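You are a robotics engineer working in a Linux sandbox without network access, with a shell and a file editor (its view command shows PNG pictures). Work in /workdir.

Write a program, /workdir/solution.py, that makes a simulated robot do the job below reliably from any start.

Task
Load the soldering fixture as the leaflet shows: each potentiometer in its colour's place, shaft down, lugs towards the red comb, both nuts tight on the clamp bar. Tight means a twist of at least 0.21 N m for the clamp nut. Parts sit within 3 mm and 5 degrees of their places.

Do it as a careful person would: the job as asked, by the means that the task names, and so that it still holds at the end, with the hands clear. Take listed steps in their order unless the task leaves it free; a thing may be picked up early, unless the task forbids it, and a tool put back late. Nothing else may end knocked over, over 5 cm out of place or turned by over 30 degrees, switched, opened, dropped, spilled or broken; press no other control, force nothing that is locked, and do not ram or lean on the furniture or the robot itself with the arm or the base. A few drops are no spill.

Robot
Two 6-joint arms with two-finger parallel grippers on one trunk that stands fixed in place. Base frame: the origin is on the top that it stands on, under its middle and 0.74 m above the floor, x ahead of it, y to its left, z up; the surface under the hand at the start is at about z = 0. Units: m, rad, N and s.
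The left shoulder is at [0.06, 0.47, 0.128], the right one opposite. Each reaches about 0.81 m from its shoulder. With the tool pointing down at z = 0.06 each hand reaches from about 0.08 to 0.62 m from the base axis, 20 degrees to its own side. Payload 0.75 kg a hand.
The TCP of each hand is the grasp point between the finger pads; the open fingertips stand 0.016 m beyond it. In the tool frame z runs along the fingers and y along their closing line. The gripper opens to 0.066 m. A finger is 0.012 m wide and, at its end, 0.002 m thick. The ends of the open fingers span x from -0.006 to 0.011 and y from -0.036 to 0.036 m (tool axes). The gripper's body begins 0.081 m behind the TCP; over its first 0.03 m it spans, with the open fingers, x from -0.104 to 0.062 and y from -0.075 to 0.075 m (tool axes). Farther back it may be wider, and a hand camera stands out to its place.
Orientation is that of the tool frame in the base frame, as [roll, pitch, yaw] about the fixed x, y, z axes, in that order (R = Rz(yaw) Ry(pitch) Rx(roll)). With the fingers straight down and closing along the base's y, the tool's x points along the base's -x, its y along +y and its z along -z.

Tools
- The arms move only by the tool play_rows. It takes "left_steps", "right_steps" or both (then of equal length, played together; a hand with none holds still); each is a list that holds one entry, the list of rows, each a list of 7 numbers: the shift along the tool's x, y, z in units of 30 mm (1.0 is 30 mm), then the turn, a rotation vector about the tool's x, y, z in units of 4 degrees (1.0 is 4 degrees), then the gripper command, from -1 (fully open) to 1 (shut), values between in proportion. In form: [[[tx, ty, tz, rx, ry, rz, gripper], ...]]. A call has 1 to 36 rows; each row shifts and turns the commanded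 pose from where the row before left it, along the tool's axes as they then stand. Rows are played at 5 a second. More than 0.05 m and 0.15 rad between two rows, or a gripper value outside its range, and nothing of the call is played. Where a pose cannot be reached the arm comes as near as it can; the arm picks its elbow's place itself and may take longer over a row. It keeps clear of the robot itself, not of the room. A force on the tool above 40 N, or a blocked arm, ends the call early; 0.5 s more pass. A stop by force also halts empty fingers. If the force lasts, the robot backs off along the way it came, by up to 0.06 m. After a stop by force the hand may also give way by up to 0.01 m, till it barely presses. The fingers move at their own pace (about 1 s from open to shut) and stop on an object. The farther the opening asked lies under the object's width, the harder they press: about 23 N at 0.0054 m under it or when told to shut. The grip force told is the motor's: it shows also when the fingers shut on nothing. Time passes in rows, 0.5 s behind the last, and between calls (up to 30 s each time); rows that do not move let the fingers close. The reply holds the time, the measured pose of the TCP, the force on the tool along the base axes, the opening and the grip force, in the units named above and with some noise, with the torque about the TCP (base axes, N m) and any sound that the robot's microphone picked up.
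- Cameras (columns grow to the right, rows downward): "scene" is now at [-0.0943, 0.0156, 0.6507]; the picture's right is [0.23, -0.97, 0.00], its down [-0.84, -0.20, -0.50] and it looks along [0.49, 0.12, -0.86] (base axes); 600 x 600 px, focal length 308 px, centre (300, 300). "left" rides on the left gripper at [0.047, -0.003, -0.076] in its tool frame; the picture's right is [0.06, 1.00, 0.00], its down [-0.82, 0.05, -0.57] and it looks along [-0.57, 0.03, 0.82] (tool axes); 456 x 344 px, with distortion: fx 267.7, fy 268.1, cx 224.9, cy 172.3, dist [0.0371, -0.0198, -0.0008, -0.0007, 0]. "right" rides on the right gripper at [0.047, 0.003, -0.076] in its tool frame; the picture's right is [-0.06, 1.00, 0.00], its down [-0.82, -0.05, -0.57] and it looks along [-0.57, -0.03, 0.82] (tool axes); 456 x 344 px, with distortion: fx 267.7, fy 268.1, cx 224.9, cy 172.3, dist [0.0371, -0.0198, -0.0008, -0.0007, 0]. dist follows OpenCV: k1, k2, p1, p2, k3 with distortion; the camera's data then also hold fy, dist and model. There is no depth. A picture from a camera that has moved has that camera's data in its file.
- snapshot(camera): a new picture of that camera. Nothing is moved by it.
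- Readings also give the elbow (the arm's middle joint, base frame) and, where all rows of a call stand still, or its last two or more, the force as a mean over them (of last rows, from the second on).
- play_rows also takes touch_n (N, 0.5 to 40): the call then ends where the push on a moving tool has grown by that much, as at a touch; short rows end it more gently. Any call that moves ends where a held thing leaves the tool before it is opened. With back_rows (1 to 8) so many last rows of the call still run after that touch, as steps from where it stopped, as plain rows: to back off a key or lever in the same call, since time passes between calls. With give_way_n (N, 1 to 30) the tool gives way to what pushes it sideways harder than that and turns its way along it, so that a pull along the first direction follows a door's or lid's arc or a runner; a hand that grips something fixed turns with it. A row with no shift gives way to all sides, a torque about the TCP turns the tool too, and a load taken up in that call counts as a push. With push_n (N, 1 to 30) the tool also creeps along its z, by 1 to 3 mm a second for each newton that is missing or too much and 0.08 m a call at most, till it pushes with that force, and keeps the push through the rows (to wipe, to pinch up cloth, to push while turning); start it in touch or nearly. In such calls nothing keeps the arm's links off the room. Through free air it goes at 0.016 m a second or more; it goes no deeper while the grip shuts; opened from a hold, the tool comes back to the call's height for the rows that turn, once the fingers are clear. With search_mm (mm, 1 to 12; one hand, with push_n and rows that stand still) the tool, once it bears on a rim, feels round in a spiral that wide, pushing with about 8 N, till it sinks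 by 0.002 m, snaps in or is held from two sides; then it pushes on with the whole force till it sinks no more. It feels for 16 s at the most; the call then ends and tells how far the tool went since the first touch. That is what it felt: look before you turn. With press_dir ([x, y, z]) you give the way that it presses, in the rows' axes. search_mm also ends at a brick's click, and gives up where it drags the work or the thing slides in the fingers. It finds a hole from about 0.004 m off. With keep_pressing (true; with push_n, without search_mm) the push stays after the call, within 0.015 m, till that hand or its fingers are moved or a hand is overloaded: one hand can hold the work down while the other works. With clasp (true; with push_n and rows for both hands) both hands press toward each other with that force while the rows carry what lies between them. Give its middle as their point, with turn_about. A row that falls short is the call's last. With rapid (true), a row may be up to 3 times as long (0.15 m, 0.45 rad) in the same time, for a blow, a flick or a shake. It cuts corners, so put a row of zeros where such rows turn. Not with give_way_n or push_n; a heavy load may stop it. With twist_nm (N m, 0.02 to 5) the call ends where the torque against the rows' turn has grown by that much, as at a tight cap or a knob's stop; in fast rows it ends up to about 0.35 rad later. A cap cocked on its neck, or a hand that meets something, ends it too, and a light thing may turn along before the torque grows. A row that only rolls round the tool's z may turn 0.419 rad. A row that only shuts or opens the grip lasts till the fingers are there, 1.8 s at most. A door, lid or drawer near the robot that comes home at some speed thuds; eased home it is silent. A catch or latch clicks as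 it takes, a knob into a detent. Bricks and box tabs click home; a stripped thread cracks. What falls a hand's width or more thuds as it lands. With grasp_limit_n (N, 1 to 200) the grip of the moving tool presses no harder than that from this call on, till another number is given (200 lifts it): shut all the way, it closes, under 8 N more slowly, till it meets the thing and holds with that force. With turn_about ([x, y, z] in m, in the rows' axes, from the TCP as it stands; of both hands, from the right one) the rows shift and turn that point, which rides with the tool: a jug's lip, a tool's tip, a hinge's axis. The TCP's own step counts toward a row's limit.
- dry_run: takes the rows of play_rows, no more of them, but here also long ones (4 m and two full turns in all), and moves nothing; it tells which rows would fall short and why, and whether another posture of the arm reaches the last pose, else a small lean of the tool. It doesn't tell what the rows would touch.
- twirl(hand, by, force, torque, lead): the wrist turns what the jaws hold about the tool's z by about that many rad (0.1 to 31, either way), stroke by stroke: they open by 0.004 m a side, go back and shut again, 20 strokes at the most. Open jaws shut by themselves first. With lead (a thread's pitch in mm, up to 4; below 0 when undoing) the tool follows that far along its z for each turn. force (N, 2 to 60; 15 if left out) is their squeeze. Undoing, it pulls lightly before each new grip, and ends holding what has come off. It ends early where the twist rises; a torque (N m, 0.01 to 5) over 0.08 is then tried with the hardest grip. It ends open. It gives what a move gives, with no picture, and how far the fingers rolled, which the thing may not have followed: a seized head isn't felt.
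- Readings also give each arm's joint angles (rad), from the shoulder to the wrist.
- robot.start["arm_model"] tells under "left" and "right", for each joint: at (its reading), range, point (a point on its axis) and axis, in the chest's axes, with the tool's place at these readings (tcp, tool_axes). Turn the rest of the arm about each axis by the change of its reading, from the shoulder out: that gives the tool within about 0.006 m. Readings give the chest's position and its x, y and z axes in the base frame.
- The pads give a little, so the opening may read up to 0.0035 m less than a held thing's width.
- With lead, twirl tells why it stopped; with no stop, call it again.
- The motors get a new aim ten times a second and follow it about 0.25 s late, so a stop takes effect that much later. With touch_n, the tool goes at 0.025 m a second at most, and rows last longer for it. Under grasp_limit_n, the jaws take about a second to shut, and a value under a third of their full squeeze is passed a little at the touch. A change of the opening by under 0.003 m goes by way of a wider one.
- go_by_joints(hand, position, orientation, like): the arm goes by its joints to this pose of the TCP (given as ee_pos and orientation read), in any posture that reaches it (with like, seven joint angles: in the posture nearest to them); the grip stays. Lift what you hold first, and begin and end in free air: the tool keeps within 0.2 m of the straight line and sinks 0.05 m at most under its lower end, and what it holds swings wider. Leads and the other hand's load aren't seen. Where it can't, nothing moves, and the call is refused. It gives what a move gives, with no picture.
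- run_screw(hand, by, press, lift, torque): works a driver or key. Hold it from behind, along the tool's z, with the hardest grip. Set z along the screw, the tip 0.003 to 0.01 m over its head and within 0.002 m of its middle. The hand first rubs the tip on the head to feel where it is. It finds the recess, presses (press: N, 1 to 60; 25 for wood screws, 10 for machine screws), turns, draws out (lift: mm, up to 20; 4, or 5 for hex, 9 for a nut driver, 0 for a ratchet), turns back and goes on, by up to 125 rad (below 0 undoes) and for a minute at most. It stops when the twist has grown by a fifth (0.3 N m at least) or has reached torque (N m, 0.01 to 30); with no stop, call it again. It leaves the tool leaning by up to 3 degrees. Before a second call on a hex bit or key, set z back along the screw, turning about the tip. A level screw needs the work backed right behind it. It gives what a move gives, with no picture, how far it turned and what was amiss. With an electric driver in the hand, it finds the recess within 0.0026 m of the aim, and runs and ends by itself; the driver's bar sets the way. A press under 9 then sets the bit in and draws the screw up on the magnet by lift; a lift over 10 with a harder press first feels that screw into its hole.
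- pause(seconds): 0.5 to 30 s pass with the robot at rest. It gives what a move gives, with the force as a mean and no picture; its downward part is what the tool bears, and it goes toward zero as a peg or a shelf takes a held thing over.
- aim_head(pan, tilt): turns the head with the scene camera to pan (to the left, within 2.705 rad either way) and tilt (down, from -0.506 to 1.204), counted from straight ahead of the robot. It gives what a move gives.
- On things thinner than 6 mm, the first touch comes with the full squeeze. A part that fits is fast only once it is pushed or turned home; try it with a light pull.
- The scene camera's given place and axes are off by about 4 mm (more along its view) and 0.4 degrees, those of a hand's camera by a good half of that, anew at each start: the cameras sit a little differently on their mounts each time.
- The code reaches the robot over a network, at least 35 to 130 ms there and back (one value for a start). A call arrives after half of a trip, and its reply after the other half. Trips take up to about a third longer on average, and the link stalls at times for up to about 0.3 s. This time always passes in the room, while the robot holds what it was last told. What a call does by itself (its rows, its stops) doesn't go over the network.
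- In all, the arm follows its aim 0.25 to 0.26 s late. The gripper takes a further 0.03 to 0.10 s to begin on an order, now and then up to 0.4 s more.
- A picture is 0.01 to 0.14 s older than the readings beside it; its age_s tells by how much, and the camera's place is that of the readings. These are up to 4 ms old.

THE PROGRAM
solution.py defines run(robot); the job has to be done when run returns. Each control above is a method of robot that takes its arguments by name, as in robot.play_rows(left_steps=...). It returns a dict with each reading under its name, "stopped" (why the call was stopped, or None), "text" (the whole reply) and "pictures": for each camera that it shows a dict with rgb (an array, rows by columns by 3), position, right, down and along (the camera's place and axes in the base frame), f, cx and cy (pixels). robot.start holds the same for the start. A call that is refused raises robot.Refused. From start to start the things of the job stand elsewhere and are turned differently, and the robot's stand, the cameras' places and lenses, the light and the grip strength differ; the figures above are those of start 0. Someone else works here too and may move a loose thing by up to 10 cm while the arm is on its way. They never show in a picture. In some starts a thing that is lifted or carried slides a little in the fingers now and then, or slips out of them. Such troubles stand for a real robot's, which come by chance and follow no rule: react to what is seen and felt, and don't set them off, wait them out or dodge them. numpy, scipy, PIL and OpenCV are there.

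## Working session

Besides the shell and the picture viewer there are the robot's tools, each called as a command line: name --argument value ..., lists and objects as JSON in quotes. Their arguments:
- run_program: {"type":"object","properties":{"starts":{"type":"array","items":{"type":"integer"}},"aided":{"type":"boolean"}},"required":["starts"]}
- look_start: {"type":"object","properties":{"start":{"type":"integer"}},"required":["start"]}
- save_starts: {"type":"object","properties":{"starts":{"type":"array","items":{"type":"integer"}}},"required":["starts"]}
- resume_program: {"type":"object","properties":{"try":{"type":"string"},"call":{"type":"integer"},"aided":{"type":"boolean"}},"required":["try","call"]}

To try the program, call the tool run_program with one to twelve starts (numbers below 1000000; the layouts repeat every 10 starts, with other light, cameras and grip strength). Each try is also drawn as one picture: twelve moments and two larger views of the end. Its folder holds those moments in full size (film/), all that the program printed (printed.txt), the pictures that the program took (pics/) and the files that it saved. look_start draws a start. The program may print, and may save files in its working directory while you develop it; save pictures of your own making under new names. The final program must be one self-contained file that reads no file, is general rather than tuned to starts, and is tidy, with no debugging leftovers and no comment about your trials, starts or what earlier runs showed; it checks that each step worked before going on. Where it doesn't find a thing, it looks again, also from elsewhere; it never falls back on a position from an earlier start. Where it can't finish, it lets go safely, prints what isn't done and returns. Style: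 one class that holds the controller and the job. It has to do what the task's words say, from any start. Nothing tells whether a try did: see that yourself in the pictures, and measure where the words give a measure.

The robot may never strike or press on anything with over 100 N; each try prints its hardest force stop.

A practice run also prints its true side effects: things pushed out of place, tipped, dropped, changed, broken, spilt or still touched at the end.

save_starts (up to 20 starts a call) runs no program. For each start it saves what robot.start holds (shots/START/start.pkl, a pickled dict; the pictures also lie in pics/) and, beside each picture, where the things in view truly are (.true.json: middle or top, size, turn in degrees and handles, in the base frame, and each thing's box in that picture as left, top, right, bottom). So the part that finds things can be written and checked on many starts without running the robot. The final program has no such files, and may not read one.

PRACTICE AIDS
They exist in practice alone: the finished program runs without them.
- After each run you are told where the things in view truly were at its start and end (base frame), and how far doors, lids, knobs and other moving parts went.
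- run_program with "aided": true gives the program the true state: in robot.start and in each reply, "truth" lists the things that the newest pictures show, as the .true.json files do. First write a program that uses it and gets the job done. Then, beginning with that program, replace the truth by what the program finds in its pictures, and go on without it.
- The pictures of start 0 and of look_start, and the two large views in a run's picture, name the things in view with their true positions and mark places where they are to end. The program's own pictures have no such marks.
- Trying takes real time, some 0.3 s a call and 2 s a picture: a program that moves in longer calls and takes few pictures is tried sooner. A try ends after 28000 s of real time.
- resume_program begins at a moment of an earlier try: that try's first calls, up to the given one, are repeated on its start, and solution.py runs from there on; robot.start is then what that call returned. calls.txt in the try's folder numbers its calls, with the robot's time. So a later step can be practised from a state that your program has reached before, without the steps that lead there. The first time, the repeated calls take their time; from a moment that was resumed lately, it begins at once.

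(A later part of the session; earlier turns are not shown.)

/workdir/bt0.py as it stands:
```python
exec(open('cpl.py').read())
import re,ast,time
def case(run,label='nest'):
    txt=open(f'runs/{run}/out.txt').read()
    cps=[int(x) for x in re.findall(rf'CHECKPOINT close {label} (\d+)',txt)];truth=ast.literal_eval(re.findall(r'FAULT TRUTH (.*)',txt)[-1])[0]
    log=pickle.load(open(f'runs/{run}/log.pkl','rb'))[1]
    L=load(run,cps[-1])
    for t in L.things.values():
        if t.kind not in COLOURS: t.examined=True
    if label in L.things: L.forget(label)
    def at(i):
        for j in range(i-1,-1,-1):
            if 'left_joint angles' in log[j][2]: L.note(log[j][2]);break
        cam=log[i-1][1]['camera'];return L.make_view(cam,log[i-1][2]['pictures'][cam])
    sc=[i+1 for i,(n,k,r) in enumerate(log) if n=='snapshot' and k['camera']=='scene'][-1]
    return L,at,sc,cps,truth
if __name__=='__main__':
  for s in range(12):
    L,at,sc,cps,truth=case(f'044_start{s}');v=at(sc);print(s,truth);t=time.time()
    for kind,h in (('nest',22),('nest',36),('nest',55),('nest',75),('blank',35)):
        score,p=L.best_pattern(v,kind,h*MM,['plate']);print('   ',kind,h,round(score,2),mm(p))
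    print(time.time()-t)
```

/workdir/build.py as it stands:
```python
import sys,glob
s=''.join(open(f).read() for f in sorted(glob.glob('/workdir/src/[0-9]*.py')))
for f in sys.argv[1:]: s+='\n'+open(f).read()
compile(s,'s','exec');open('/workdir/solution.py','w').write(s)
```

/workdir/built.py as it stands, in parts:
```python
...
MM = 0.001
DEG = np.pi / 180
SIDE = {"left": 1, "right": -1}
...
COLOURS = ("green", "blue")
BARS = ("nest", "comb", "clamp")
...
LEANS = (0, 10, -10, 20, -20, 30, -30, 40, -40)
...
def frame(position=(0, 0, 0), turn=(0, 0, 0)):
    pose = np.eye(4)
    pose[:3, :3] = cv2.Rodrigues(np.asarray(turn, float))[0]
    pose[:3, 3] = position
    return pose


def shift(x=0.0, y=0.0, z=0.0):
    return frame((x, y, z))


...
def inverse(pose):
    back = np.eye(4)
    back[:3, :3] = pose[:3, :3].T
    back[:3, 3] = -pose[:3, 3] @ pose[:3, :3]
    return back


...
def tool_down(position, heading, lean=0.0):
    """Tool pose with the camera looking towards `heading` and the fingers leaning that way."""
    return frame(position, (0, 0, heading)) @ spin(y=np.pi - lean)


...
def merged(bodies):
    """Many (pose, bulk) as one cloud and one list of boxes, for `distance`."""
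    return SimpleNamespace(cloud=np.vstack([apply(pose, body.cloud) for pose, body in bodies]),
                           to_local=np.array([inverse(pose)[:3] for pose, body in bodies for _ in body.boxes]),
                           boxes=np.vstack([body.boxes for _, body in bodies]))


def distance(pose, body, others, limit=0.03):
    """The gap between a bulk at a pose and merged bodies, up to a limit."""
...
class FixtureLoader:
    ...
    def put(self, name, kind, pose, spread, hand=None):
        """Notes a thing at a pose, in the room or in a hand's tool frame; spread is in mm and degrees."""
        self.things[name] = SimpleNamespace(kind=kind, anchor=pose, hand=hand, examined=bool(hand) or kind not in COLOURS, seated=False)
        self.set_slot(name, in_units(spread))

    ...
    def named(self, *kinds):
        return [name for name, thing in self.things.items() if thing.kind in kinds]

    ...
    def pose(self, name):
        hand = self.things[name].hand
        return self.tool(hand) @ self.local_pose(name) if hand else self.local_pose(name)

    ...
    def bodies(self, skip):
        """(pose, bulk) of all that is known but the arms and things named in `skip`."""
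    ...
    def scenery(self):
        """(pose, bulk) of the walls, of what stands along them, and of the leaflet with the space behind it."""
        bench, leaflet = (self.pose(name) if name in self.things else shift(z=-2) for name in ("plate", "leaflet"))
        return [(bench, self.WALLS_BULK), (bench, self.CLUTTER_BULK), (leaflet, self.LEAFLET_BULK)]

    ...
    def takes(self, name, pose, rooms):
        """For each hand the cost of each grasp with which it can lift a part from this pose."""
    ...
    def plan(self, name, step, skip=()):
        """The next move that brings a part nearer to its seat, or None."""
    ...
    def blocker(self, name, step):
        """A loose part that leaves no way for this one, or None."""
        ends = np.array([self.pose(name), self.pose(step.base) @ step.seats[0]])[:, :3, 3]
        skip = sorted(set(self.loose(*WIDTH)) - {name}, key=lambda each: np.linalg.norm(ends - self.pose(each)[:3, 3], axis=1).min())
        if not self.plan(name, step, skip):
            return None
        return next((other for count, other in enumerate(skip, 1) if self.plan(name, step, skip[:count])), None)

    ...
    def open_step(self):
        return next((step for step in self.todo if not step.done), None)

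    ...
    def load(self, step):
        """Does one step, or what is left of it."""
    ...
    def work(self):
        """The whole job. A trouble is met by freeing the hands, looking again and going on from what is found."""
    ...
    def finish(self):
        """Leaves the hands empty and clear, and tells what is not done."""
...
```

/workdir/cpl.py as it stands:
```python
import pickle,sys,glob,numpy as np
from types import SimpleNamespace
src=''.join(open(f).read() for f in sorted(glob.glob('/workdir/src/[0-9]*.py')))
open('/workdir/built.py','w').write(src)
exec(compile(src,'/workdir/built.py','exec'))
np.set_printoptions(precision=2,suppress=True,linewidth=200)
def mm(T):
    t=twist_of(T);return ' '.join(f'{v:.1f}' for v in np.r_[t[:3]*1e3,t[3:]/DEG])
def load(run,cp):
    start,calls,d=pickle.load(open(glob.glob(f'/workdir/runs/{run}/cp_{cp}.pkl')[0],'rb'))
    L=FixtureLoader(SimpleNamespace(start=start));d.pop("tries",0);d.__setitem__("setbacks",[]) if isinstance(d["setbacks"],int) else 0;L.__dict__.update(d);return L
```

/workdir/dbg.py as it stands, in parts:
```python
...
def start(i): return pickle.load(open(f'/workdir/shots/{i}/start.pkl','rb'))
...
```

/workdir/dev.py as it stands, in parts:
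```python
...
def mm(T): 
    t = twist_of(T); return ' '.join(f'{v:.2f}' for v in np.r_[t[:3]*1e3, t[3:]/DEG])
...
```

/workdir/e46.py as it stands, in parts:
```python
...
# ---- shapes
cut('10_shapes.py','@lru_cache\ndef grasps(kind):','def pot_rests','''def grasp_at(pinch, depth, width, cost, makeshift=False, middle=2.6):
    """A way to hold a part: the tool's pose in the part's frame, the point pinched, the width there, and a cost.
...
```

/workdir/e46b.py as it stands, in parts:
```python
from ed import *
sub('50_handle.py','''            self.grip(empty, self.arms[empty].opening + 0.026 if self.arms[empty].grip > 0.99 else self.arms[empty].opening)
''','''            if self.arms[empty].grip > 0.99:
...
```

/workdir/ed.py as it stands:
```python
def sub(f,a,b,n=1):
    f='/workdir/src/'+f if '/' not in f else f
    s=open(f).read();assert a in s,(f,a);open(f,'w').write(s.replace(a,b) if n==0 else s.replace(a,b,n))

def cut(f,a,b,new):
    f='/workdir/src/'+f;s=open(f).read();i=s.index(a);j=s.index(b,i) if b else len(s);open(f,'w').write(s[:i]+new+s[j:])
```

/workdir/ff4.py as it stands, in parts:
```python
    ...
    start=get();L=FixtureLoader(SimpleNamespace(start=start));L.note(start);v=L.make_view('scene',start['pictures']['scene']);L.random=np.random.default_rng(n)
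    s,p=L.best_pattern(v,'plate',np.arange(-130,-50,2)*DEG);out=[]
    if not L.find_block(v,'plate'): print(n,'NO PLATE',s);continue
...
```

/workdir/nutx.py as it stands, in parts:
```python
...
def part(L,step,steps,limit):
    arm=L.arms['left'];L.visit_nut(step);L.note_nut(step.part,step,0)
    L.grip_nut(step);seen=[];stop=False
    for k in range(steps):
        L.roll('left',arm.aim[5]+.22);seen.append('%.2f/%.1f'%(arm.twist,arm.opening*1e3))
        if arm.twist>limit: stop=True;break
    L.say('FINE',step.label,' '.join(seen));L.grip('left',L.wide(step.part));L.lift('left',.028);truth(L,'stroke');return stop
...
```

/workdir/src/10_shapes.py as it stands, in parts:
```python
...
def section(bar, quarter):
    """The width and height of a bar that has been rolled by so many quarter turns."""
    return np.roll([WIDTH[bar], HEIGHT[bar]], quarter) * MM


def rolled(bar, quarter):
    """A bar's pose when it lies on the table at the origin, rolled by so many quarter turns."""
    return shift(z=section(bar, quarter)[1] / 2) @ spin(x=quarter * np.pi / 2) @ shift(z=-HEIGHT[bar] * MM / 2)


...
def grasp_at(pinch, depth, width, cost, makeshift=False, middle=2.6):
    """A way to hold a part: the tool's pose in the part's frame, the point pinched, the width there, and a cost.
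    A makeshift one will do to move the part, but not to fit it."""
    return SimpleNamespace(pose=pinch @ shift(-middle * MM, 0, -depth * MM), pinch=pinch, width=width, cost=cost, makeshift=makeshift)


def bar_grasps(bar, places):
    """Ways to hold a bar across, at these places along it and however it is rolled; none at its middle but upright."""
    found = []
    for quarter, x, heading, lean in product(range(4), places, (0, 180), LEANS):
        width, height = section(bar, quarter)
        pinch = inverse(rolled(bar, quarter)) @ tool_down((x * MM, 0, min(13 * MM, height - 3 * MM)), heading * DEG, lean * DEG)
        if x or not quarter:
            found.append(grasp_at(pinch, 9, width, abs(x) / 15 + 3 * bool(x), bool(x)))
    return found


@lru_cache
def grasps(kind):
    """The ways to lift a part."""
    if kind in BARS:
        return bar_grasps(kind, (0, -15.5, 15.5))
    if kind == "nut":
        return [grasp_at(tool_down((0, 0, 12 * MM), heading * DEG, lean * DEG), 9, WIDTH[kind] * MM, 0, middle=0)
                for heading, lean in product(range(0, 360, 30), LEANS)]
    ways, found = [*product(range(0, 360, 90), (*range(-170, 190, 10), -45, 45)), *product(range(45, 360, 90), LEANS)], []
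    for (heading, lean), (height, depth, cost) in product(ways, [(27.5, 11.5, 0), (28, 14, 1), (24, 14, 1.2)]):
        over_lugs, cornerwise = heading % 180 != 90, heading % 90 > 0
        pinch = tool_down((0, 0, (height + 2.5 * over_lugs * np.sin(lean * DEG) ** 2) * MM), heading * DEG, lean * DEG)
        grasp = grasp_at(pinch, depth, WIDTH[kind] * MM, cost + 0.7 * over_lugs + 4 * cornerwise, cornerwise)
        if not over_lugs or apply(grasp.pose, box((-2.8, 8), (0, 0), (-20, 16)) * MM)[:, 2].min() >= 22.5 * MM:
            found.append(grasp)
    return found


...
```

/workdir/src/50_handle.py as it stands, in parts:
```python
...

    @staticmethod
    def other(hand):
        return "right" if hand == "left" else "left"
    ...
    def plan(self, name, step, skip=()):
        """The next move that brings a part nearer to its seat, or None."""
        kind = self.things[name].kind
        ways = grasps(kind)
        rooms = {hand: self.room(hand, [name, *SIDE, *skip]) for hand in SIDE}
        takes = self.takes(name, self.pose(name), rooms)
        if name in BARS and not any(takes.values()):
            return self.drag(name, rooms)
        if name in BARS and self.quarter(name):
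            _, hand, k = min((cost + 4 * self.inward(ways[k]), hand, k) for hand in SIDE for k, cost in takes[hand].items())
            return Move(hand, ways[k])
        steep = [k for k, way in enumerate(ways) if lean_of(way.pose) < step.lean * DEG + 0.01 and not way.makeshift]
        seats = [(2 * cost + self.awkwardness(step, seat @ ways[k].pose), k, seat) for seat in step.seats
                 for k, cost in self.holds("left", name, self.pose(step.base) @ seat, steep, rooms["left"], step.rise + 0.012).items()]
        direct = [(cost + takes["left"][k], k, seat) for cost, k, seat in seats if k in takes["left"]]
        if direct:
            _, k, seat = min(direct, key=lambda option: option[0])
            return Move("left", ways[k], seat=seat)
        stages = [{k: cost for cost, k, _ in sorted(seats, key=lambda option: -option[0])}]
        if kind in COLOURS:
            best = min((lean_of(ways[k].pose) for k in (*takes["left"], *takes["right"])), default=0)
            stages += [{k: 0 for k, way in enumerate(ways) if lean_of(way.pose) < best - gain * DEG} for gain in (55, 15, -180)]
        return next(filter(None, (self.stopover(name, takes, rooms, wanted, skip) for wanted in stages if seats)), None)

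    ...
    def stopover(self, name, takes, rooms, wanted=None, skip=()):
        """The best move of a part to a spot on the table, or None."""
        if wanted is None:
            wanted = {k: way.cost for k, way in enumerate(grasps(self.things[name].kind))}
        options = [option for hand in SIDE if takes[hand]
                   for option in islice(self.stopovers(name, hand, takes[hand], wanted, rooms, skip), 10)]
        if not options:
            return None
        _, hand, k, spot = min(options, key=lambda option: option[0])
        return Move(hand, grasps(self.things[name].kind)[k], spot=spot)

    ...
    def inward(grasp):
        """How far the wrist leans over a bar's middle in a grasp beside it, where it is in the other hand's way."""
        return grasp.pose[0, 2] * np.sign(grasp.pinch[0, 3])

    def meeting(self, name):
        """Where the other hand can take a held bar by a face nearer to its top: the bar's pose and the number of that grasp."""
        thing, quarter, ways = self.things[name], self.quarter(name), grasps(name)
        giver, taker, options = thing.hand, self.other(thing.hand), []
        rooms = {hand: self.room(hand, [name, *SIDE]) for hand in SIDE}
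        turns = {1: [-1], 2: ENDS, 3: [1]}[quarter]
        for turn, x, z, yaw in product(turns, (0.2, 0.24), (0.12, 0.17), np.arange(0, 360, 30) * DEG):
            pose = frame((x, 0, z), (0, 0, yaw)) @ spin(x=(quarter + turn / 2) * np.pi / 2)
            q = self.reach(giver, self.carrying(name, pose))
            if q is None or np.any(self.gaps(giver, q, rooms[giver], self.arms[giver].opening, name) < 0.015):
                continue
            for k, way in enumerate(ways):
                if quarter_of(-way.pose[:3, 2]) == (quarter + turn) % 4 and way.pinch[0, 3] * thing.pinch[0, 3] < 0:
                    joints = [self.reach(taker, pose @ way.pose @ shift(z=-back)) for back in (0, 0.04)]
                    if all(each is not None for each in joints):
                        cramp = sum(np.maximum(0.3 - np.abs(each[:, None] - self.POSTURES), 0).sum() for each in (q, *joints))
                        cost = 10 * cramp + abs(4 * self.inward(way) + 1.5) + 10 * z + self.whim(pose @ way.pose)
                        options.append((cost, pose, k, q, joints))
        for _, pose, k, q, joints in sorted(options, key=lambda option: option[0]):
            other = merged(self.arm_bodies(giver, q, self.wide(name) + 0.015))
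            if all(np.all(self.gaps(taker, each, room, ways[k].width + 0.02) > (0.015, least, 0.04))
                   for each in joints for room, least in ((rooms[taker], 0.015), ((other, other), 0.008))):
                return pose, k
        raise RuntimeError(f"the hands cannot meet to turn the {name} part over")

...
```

```bash
cd /workdir && cat > e46c.py <<'EOF'
from ed import *
cut('10_shapes.py','def bar_grasps','    if kind == "nut":','''def bar_grasps(bar, places):
    """Ways to hold a bar across, at these places along it and however it is rolled; at its middle only upright.
    Beside the middle the wrist best leans outwards, where it leaves room for the other hand."""
    found = []
    for quarter, x, heading, lean in product(range(4), places, (0, 180), LEANS):
        width, height = section(bar, quarter)
        pinch = inverse(rolled(bar, quarter)) @ tool_down((x * MM, 0, min(13 * MM, height - 3 * MM)), heading * DEG, lean * DEG)
        if x or not quarter:
            found.append(grasp_at(pinch, 9, width, bool(x) * (3 + abs(x) / 15 + abs(4 * pinch[0, 2] * np.sign(x) + 1.5)), bool(x)))
    return found


@lru_cache
def grasps(kind):
    """The ways to lift a part."""
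    if kind in BARS:
        return [grasp for grasp in bar_grasps(kind, (0, -15.5, 15.5)) if grasp.pinch[0, 2] * grasp.pinch[0, 3] < 1e-6]
''')
cut('50_handle.py','    @staticmethod\n    def inward','    def meeting','')
sub('50_handle.py','min((cost + 4 * self.inward(ways[k]), hand, k)','min((cost, hand, k)')
sub('50_handle.py','abs(4 * self.inward(way) + 1.5)','way.cost')
EOF
python e46c.py; grep -n "CHECKPOINT\|trouble\|SURVEY" runs/044_start0/out.txt | cut -c1-150 | head -20; grep -l "0.006\|touch " runs/043*/out.txt | head -3; grep -h "plan nest" runs/043*/out.txt | cut -c1-170
```

```text
14:[3 4s] SURVEY {'plate': [293.0, 130.0, -0.0], 'leaflet': [487.0, 133.0, -9.0], 'rack': [282.0, 405.0, 0.0], 'clamp': [218.0, -197.0, 0.0], 'comb': 
15:[3 4s] CHECKPOINT advance 0 3
28:[11 20s] CHECKPOINT advance 0 11
43:[21 38s] CHECKPOINT advance 0 21
78:trouble: the nest part has been moved
79:[48 90s] CHECKPOINT recover 48
86:[52 98s] SURVEY {'plate': [293.0, 130.0, -0.0], 'leaflet': [487.0, 133.0, -9.0], 'rack': [283.0, 405.0, -0.0], 'clamp': [219.0, -197.0, 0.0], 'comb
87:[52 98s] CHECKPOINT advance 0 52
91:trouble: no hand can move the nest part
92:[52 98s] CHECKPOINT recover 52
97:[54 104s] SURVEY {'plate': [293.0, 130.0, -0.0], 'leaflet': [487.0, 133.0, -9.0], 'rack': [283.0, 405.0, -0.0], 'clamp': [219.0, -197.0, 0.0], 'com
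98:[54 104s] CHECKPOINT advance 0 54
102:trouble: no hand can move the nest part
103:[54 104s] CHECKPOINT recover 54
108:[56 109s] SURVEY {'plate': [293.0, 130.0, -0.0], 'leaflet': [487.0, 133.0, -9.0], 'rack': [283.0, 405.0, -0.0], 'clamp': [219.0, -197.0, 0.0], 'co
114:[60 117s] CHECKPOINT close nest 60
118:[62 121s] CHECKPOINT close nest 62
runs/043_start51/out.txt
runs/043_start52/out.txt
runs/043_start53/out.txt
[22 40s] plan nest 226.48 -33.76 -0.01 0.02 0.00 4.29 right grasp 2.60 0.00 22.00 0.00 180.00 0.00 spot 158.00 26.00 0.00 0.00 0.00 150.00 2.6
[44 80s] plan nest 158.40 26.79 0.00 0.00 0.00 150.00 left grasp -2.60 0.00 22.00 -180.00 0.00 0.00 seat 0.2
[21 43s] plan nest 405.29 -122.67 0.01 0.01 -0.00 -0.07 right grasp 2.60 0.00 22.00 0.00 180.00 0.00 spot 134.00 26.00 0.00 0.00 0.00 90.00 1.6
[40 76s] plan nest 135.40 25.34 0.00 0.00 0.00 90.00 left grasp -2.60 0.00 22.00 -180.00 0.00 0.00 seat 0.1
[41 89s] plan nest 197.80 -84.33 -0.02 -0.00 -0.00 -179.64 right grasp 2.60 0.00 22.00 0.00 180.00 0.00 spot 122.00 14.00 0.00 0.00 0.00 130.00 1.7
[62 130s] plan nest 121.41 15.07 0.00 0.00 0.00 130.00 left grasp -2.60 0.00 22.00 -180.00 0.00 0.00 seat 0.3
[21 40s] plan nest 337.20 -120.49 0.01 0.00 0.02 1.85 right grasp -2.60 0.00 22.00 -180.00 0.00 0.00 spot 146.00 38.00 0.00 -0.00 -0.00 -120.00 0.9
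[30 63s] plan nest 432.06 -125.05 -0.00 -0.00 0.00 2.29 right grasp -2.60 0.00 22.00 -180.00 0.00 0.00 spot 146.00 38.00 0.00 0.00 0.00 60.00 1.0
[47 99s] plan nest 146.04 38.11 0.00 0.00 0.00 60.00 left grasp -2.60 0.00 22.00 -180.00 0.00 0.00 seat 0.1
[28 53s] plan nest 323.42 -102.03 0.00 -0.00 -0.00 -3.08 right grasp 2.60 0.00 22.00 0.00 180.00 0.00 spot 146.00 26.00 0.00 0.00 0.00 130.00 1.4
[48 90s] plan nest 145.25 25.23 0.00 0.00 0.00 130.00 left grasp -4.12 0.00 21.41 179.32 -0.00 15.69 seat 0.2
[22 44s] plan nest 306.86 -64.94 0.01 0.00 -0.01 6.80 right grasp -0.63 0.00 22.35 0.00 160.00 0.00 spot 146.00 26.00 0.00 0.00 0.00 140.00 1.0
[41 82s] plan nest 146.46 27.06 0.00 0.00 0.00 140.00 left grasp -2.60 0.00 22.00 -180.00 0.00 0.00 seat 0.2
[22 39s] plan nest 303.98 -51.70 -0.01 0.01 0.00 -6.43 right grasp 2.60 0.00 22.00 0.00 180.00 0.00 spot 158.00 38.00 0.00 0.00 0.00 140.00 1.5
[39 75s] plan nest 158.55 38.61 0.00 0.00 0.00 140.00 left grasp -2.60 0.00 22.00 -180.00 0.00 0.00 seat 0.2
[22 43s] plan nest 262.71 -109.02 -0.01 0.01 -0.00 -1.31 right grasp -5.52 0.00 20.57 177.27 -0.00 31.26 spot 98.00 26.00 0.00 -0.00 -0.00 -100.00 1.7
[41 80s] plan nest 97.42 26.82 0.00 -0.00 -0.00 -100.00 left grasp -5.52 0.00 20.57 177.27 -0.00 31.26 seat 0.2
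[21 40s] plan nest 260.31 -78.27 -0.00 0.00 -0.02 -12.07 right grasp 2.60 0.00 22.00 0.00 180.00 0.00 spot 134.00 26.00 0.00 0.00 0.00 120.00 1.3
[40 78s] plan nest 134.16 26.22 0.00 0.00 0.00 120.00 left grasp -2.60 0.00 22.00 -180.00 0.00 0.00 seat 0.2
[21 40s] plan nest 211.15 -106.07 -0.01 0.00 -0.01 -4.28 right grasp -2.60 0.00 22.00 -180.00 0.00 0.00 spot 122.00 14.00 0.00 0.00 0.00 120.00 1.5
[44 91s] plan nest 121.65 15.43 0.00 0.00 0.00 120.00 left grasp -2.60 0.00 22.00 -180.00 0.00 0.00 seat 0.2
```

```bash
cd /workdir && cat ff.py | head -40; export OMP_NUM_THREADS=1; sed -i "s/s,p=L.best_pattern(v,'plate',np.arange(-130,-50,2)\*DEG)/s,p=L.best_pattern(v,'plate',0.0096,[])/" ff4.py; (nohup python ff4.py 0 > ff4_0.txt 2>&1 &) ; sleep 1
```

```text
"""Offline test of the first look on saved starts and logged runs."""
exec(open('/workdir/sn.py').read())
import json
def starts():
    for d in sorted(glob.glob('/workdir/shots/*'),key=lambda d:int(d.split('/')[-1])):
        yield int(d.split('/')[-1]),lambda d=d:pickle.load(open(d+'/start.pkl','rb'))
    seen=set()
    for r in sorted(glob.glob('/workdir/runs/0*_start*/cp_5.pkl')+glob.glob('/workdir/runs/0*_start*/cp_[3-7].pkl')):
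        n=int(r.split('_start')[1].split('/')[0])
        if n>9 and n not in seen: seen.add(n);yield n,lambda r=r:pickle.load(open(r,'rb'))[0]
PL={0:(.298,.13),1:(.298,.18),2:(.298,.13),3:(.298,.13),4:(.348,.13),5:(.348,.13),6:(.348,.13),7:(.348,.18),8:(.298,.13),9:(.348,.13)}
def truth(n):
    return json.load(open(glob.glob(f'/workdir/shots/{n%10}/pics/*scene.true.json')[0]))['things']
if __name__=='__main__':
  for i,(n,get) in enumerate(starts()):
    if i%2!=int(sys.argv[1]): continue
    start=get();L=FixtureLoader(SimpleNamespace(start=start));L.note(start);v=L.make_view('scene',start['pictures']['scene'])
    s,p=L.best_pattern(v,'plate',np.arange(-130,-50,2)*DEG)
    ok=L.find_block(v,'plate');f=L.pose('plate') if ok else p
    ends=np.concatenate([(e.trust>.2)&(np.abs(e.miss)<e.rough) for e in L.edges])[np.concatenate([e.crosswise for e in L.edges])].mean()
    print(n,'score %.2f'%s,'pattern',((p[:2,3]-PL[n%10])*1e3).round(),'fit',ok,((f[:2,3]-PL[n%10])*1e3).round(),'share %.2f ends %.2f'%(L.share(L.edges),ends),flush=True)
```

```bash
cd /workdir && cat > bt3.py <<'EOF'
exec(open('bt0.py').read().split("if __name__")[0])
def show(L,m):
    if m is None: return 'NONE'
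    return f"{m.hand} pinch x {m.grasp.pinch[0,3]*1e3:.0f} lean {np.arcsin(m.grasp.pose[0,2])/DEG:.0f} "+('seat' if m.seat is not None else 'spot '+mm(m.spot) if m.spot is not None else f'DRAG {m.way*1e3}' if m.way is not None else 'TURN')
L=load('044_start0',52)
for t in L.things.values():
    if t.kind not in COLOURS: t.examined=True
L.setbacks=[]
step=L.open_step()
def go():
    for i in range(4):
        t=time.time();m=L.plan('nest',step);print('   ',mm(L.pose('nest')),'->',show(L,m),round(time.time()-t,1),flush=True)
        if m is None or m.way is None: break
        L.put('nest','nest',shift(*m.way)@L.pose('nest'),[0]*6)
go()
rng=np.random.default_rng(1);n=0
room=merged(L.bodies(['nest',*SIDE])+L.scenery())
while n<14:
    p=frame((rng.uniform(0.02,0.56),rng.uniform(-0.22,0.1),0),(0,0,rng.uniform(0,6.28)))
    if distance(p,L.shapes['nest'],room)<0.003: continue
    L.put('nest','nest',p,[0]*6)
    rooms={h:L.room(h,['nest',*SIDE]) for h in SIDE}
    if any(L.takes('nest',p,rooms).values()): continue
    n+=1;print(n);go()
EOF
OMP_NUM_THREADS=1 timeout 550 python bt3.py; cat ff4_0.txt
```

```text
    52.6 74.7 0.0 -0.0 -0.0 129.4 -> left pinch x 16 lean -20 spot 62.0 218.0 0.0 0.0 0.0 -40.0 0.8
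1
    424.0 -78.3 0.0 0.0 0.0 75.3 -> NONE 0.7
2
    382.0 1.7 0.0 0.0 0.0 58.9 -> NONE 0.7
3
    459.5 -70.7 0.0 0.0 0.0 98.3 -> right pinch x 0 lean 10 DRAG [-29.57 -74.33   0.  ] 0.9
    429.9 -145.0 0.0 0.0 0.0 98.3 -> right pinch x 0 lean 0 spot 134.0 2.0 0.0 0.0 0.0 130.0 2.7
4
    445.7 -59.4 0.0 0.0 0.0 81.3 -> right pinch x 0 lean 40 DRAG [-21.93 198.79   0.  ] 1.0
    423.8 139.4 0.0 0.0 0.0 81.3 -> left pinch x 0 lean 10 seat 0.2
5
    411.8 -65.2 0.0 0.0 0.0 -76.7 -> right pinch x 0 lean -0 DRAG [-21.01 -34.04   0.  ] 1.1
    390.8 -99.2 0.0 0.0 0.0 -76.7 -> right pinch x 0 lean 0 spot 122.0 14.0 0.0 0.0 0.0 130.0 2.3
6
    426.1 -105.3 0.0 0.0 0.0 -87.4 -> right pinch x 0 lean -0 DRAG [-39.96  -1.78   0.  ] 1.2
    386.1 -107.1 0.0 0.0 0.0 -87.4 -> right pinch x 0 lean -0 spot 122.0 14.0 0.0 0.0 0.0 -50.0 2.3
7
    159.2 -181.6 0.0 0.0 0.0 12.2 -> right pinch x -108 lean 10 DRAG [-39.95   1.95   0.  ] 5.4
    119.2 -179.7 0.0 0.0 0.0 12.2 -> right pinch x 0 lean 0 spot 134.0 2.0 0.0 0.0 0.0 130.0 2.7
8
    456.7 -81.7 0.0 0.0 0.0 -84.3 -> right pinch x 0 lean 0 DRAG [-12.87 -78.96   0.  ] 0.9
    443.9 -160.7 0.0 0.0 0.0 -84.3 -> right pinch x 0 lean 0 spot 122.0 14.0 0.0 0.0 0.0 130.0 2.6
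9
    419.2 46.9 0.0 0.0 0.0 89.1 -> left pinch x 0 lean -10 DRAG [ 1.21 79.99  0.  ] 1.0
    420.4 126.9 0.0 0.0 0.0 89.1 -> left pinch x 0 lean -0 seat 0.2
10
    407.5 27.5 0.0 0.0 0.0 64.9 -> NONE 0.8
11
    419.6 -32.0 0.0 0.0 0.0 79.6 -> NONE 0.7
12
    454.1 -107.6 0.0 0.0 0.0 102.3 -> right pinch x 0 lean 0 DRAG [-29.61 -26.89   0.  ] 1.3
    424.5 -134.5 0.0 0.0 0.0 102.3 -> right pinch x 0 lean 0 spot 134.0 2.0 0.0 0.0 0.0 130.0 2.6
13
    93.4 72.7 0.0 -0.0 -0.0 -93.4 -> left pinch x -46 lean 20 DRAG [ 2.38 39.93  0.  ] 0.8
    95.7 112.6 0.0 -0.0 -0.0 -93.4 -> left pinch x 0 lean 10 seat 0.1
14
    410.5 -21.2 0.0 0.0 0.0 87.8 -> NONE 0.8
0 FALSE rack[0.29 0.4 ]
2 FALSE rack[0.29 0.4 ]
4 FALSE rack[0.28 0.45]
8 FALSE rack[0.29 0.4 ]
100 FALSE rack[0.29 0.4 ]
102 FALSE rack[0.29 0.4 ]
```

```bash
cd /workdir && cat > bt4.py <<'EOF'
exec(open('bt3.py').read().split("go()\nrng")[0])
print({n:mm(L.pose(n)) for n in L.named('comb','clamp','nut')})
for x,y,a in ((424,-78,75.3),(382,1.7,58.9),(407.5,27.5,64.9),(419.6,-32,79.6),(410.5,-21.2,87.8)):
    L.put('nest','nest',frame((x*MM,y*MM,0),(0,0,a*DEG)),[0]*6);t=time.time();b=L.blocker('nest',step);print(x,y,a,b,time.time()-t)
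    if b: print(show(L,L.plan('nest',step,[b])))
EOF
OMP_NUM_THREADS=1 timeout 550 python bt4.py; cat ff4_0.txt | grep -v "^[0-9]* FALSE rack\[[0-9. ]*\]$"
```

```text
{'clamp': '218.6 -196.6 0.0 0.0 -0.0 12.9', 'comb': '287.9 -277.6 -0.0 0.0 0.0 2.7', 'nut 9': '372.4 122.6 -0.0 0.0 0.0 -0.0', 'nut 10': '132.2 82.5 -0.0 0.0 0.0 0.0'}
424 -78 75.3 clamp 5.244856357574463
right pinch x 0 lean 0 DRAG [-57.87 -15.83   0.  ]
382 1.7 58.9 clamp 4.838197469711304
right pinch x 0 lean 10 DRAG [-41.32 -68.5    0.  ]
407.5 27.5 64.9 clamp 6.896639108657837
right pinch x 0 lean 20 DRAG [ -50.9  -108.67    0.  ]
419.6 -32 79.6 clamp 6.702030420303345
right pinch x 0 lean 10 DRAG [-51.85 -60.92   0.  ]
410.5 -21.2 87.8 green 2 2.459641218185425
left pinch x 0 lean -20 DRAG [  5.37 139.9    0.  ]
108 miss comb[ 0.34 -0.23]; FALSE rack[0.29 0.4 ]
```

```bash
cd /workdir && cat > drop2.py <<'EOF'
RESUME=None
def experiment(L):
    rng=np.random.default_rng(int(abs(L.robot.start['pictures']['scene']['position'][0])*1e6))
    L.todo=L.todo[:2];L.inspect=lambda *k:[]
    L.faults={'nest':[rng.uniform(5,17)],'comb':[rng.uniform(3,14)]}
    try: L.work()
    except (RuntimeError, L.robot.Refused) as e: print('trouble:',e)
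    L.finish()
EOF
python build.py dev.py drop2.py
```

```text
(no output)
```

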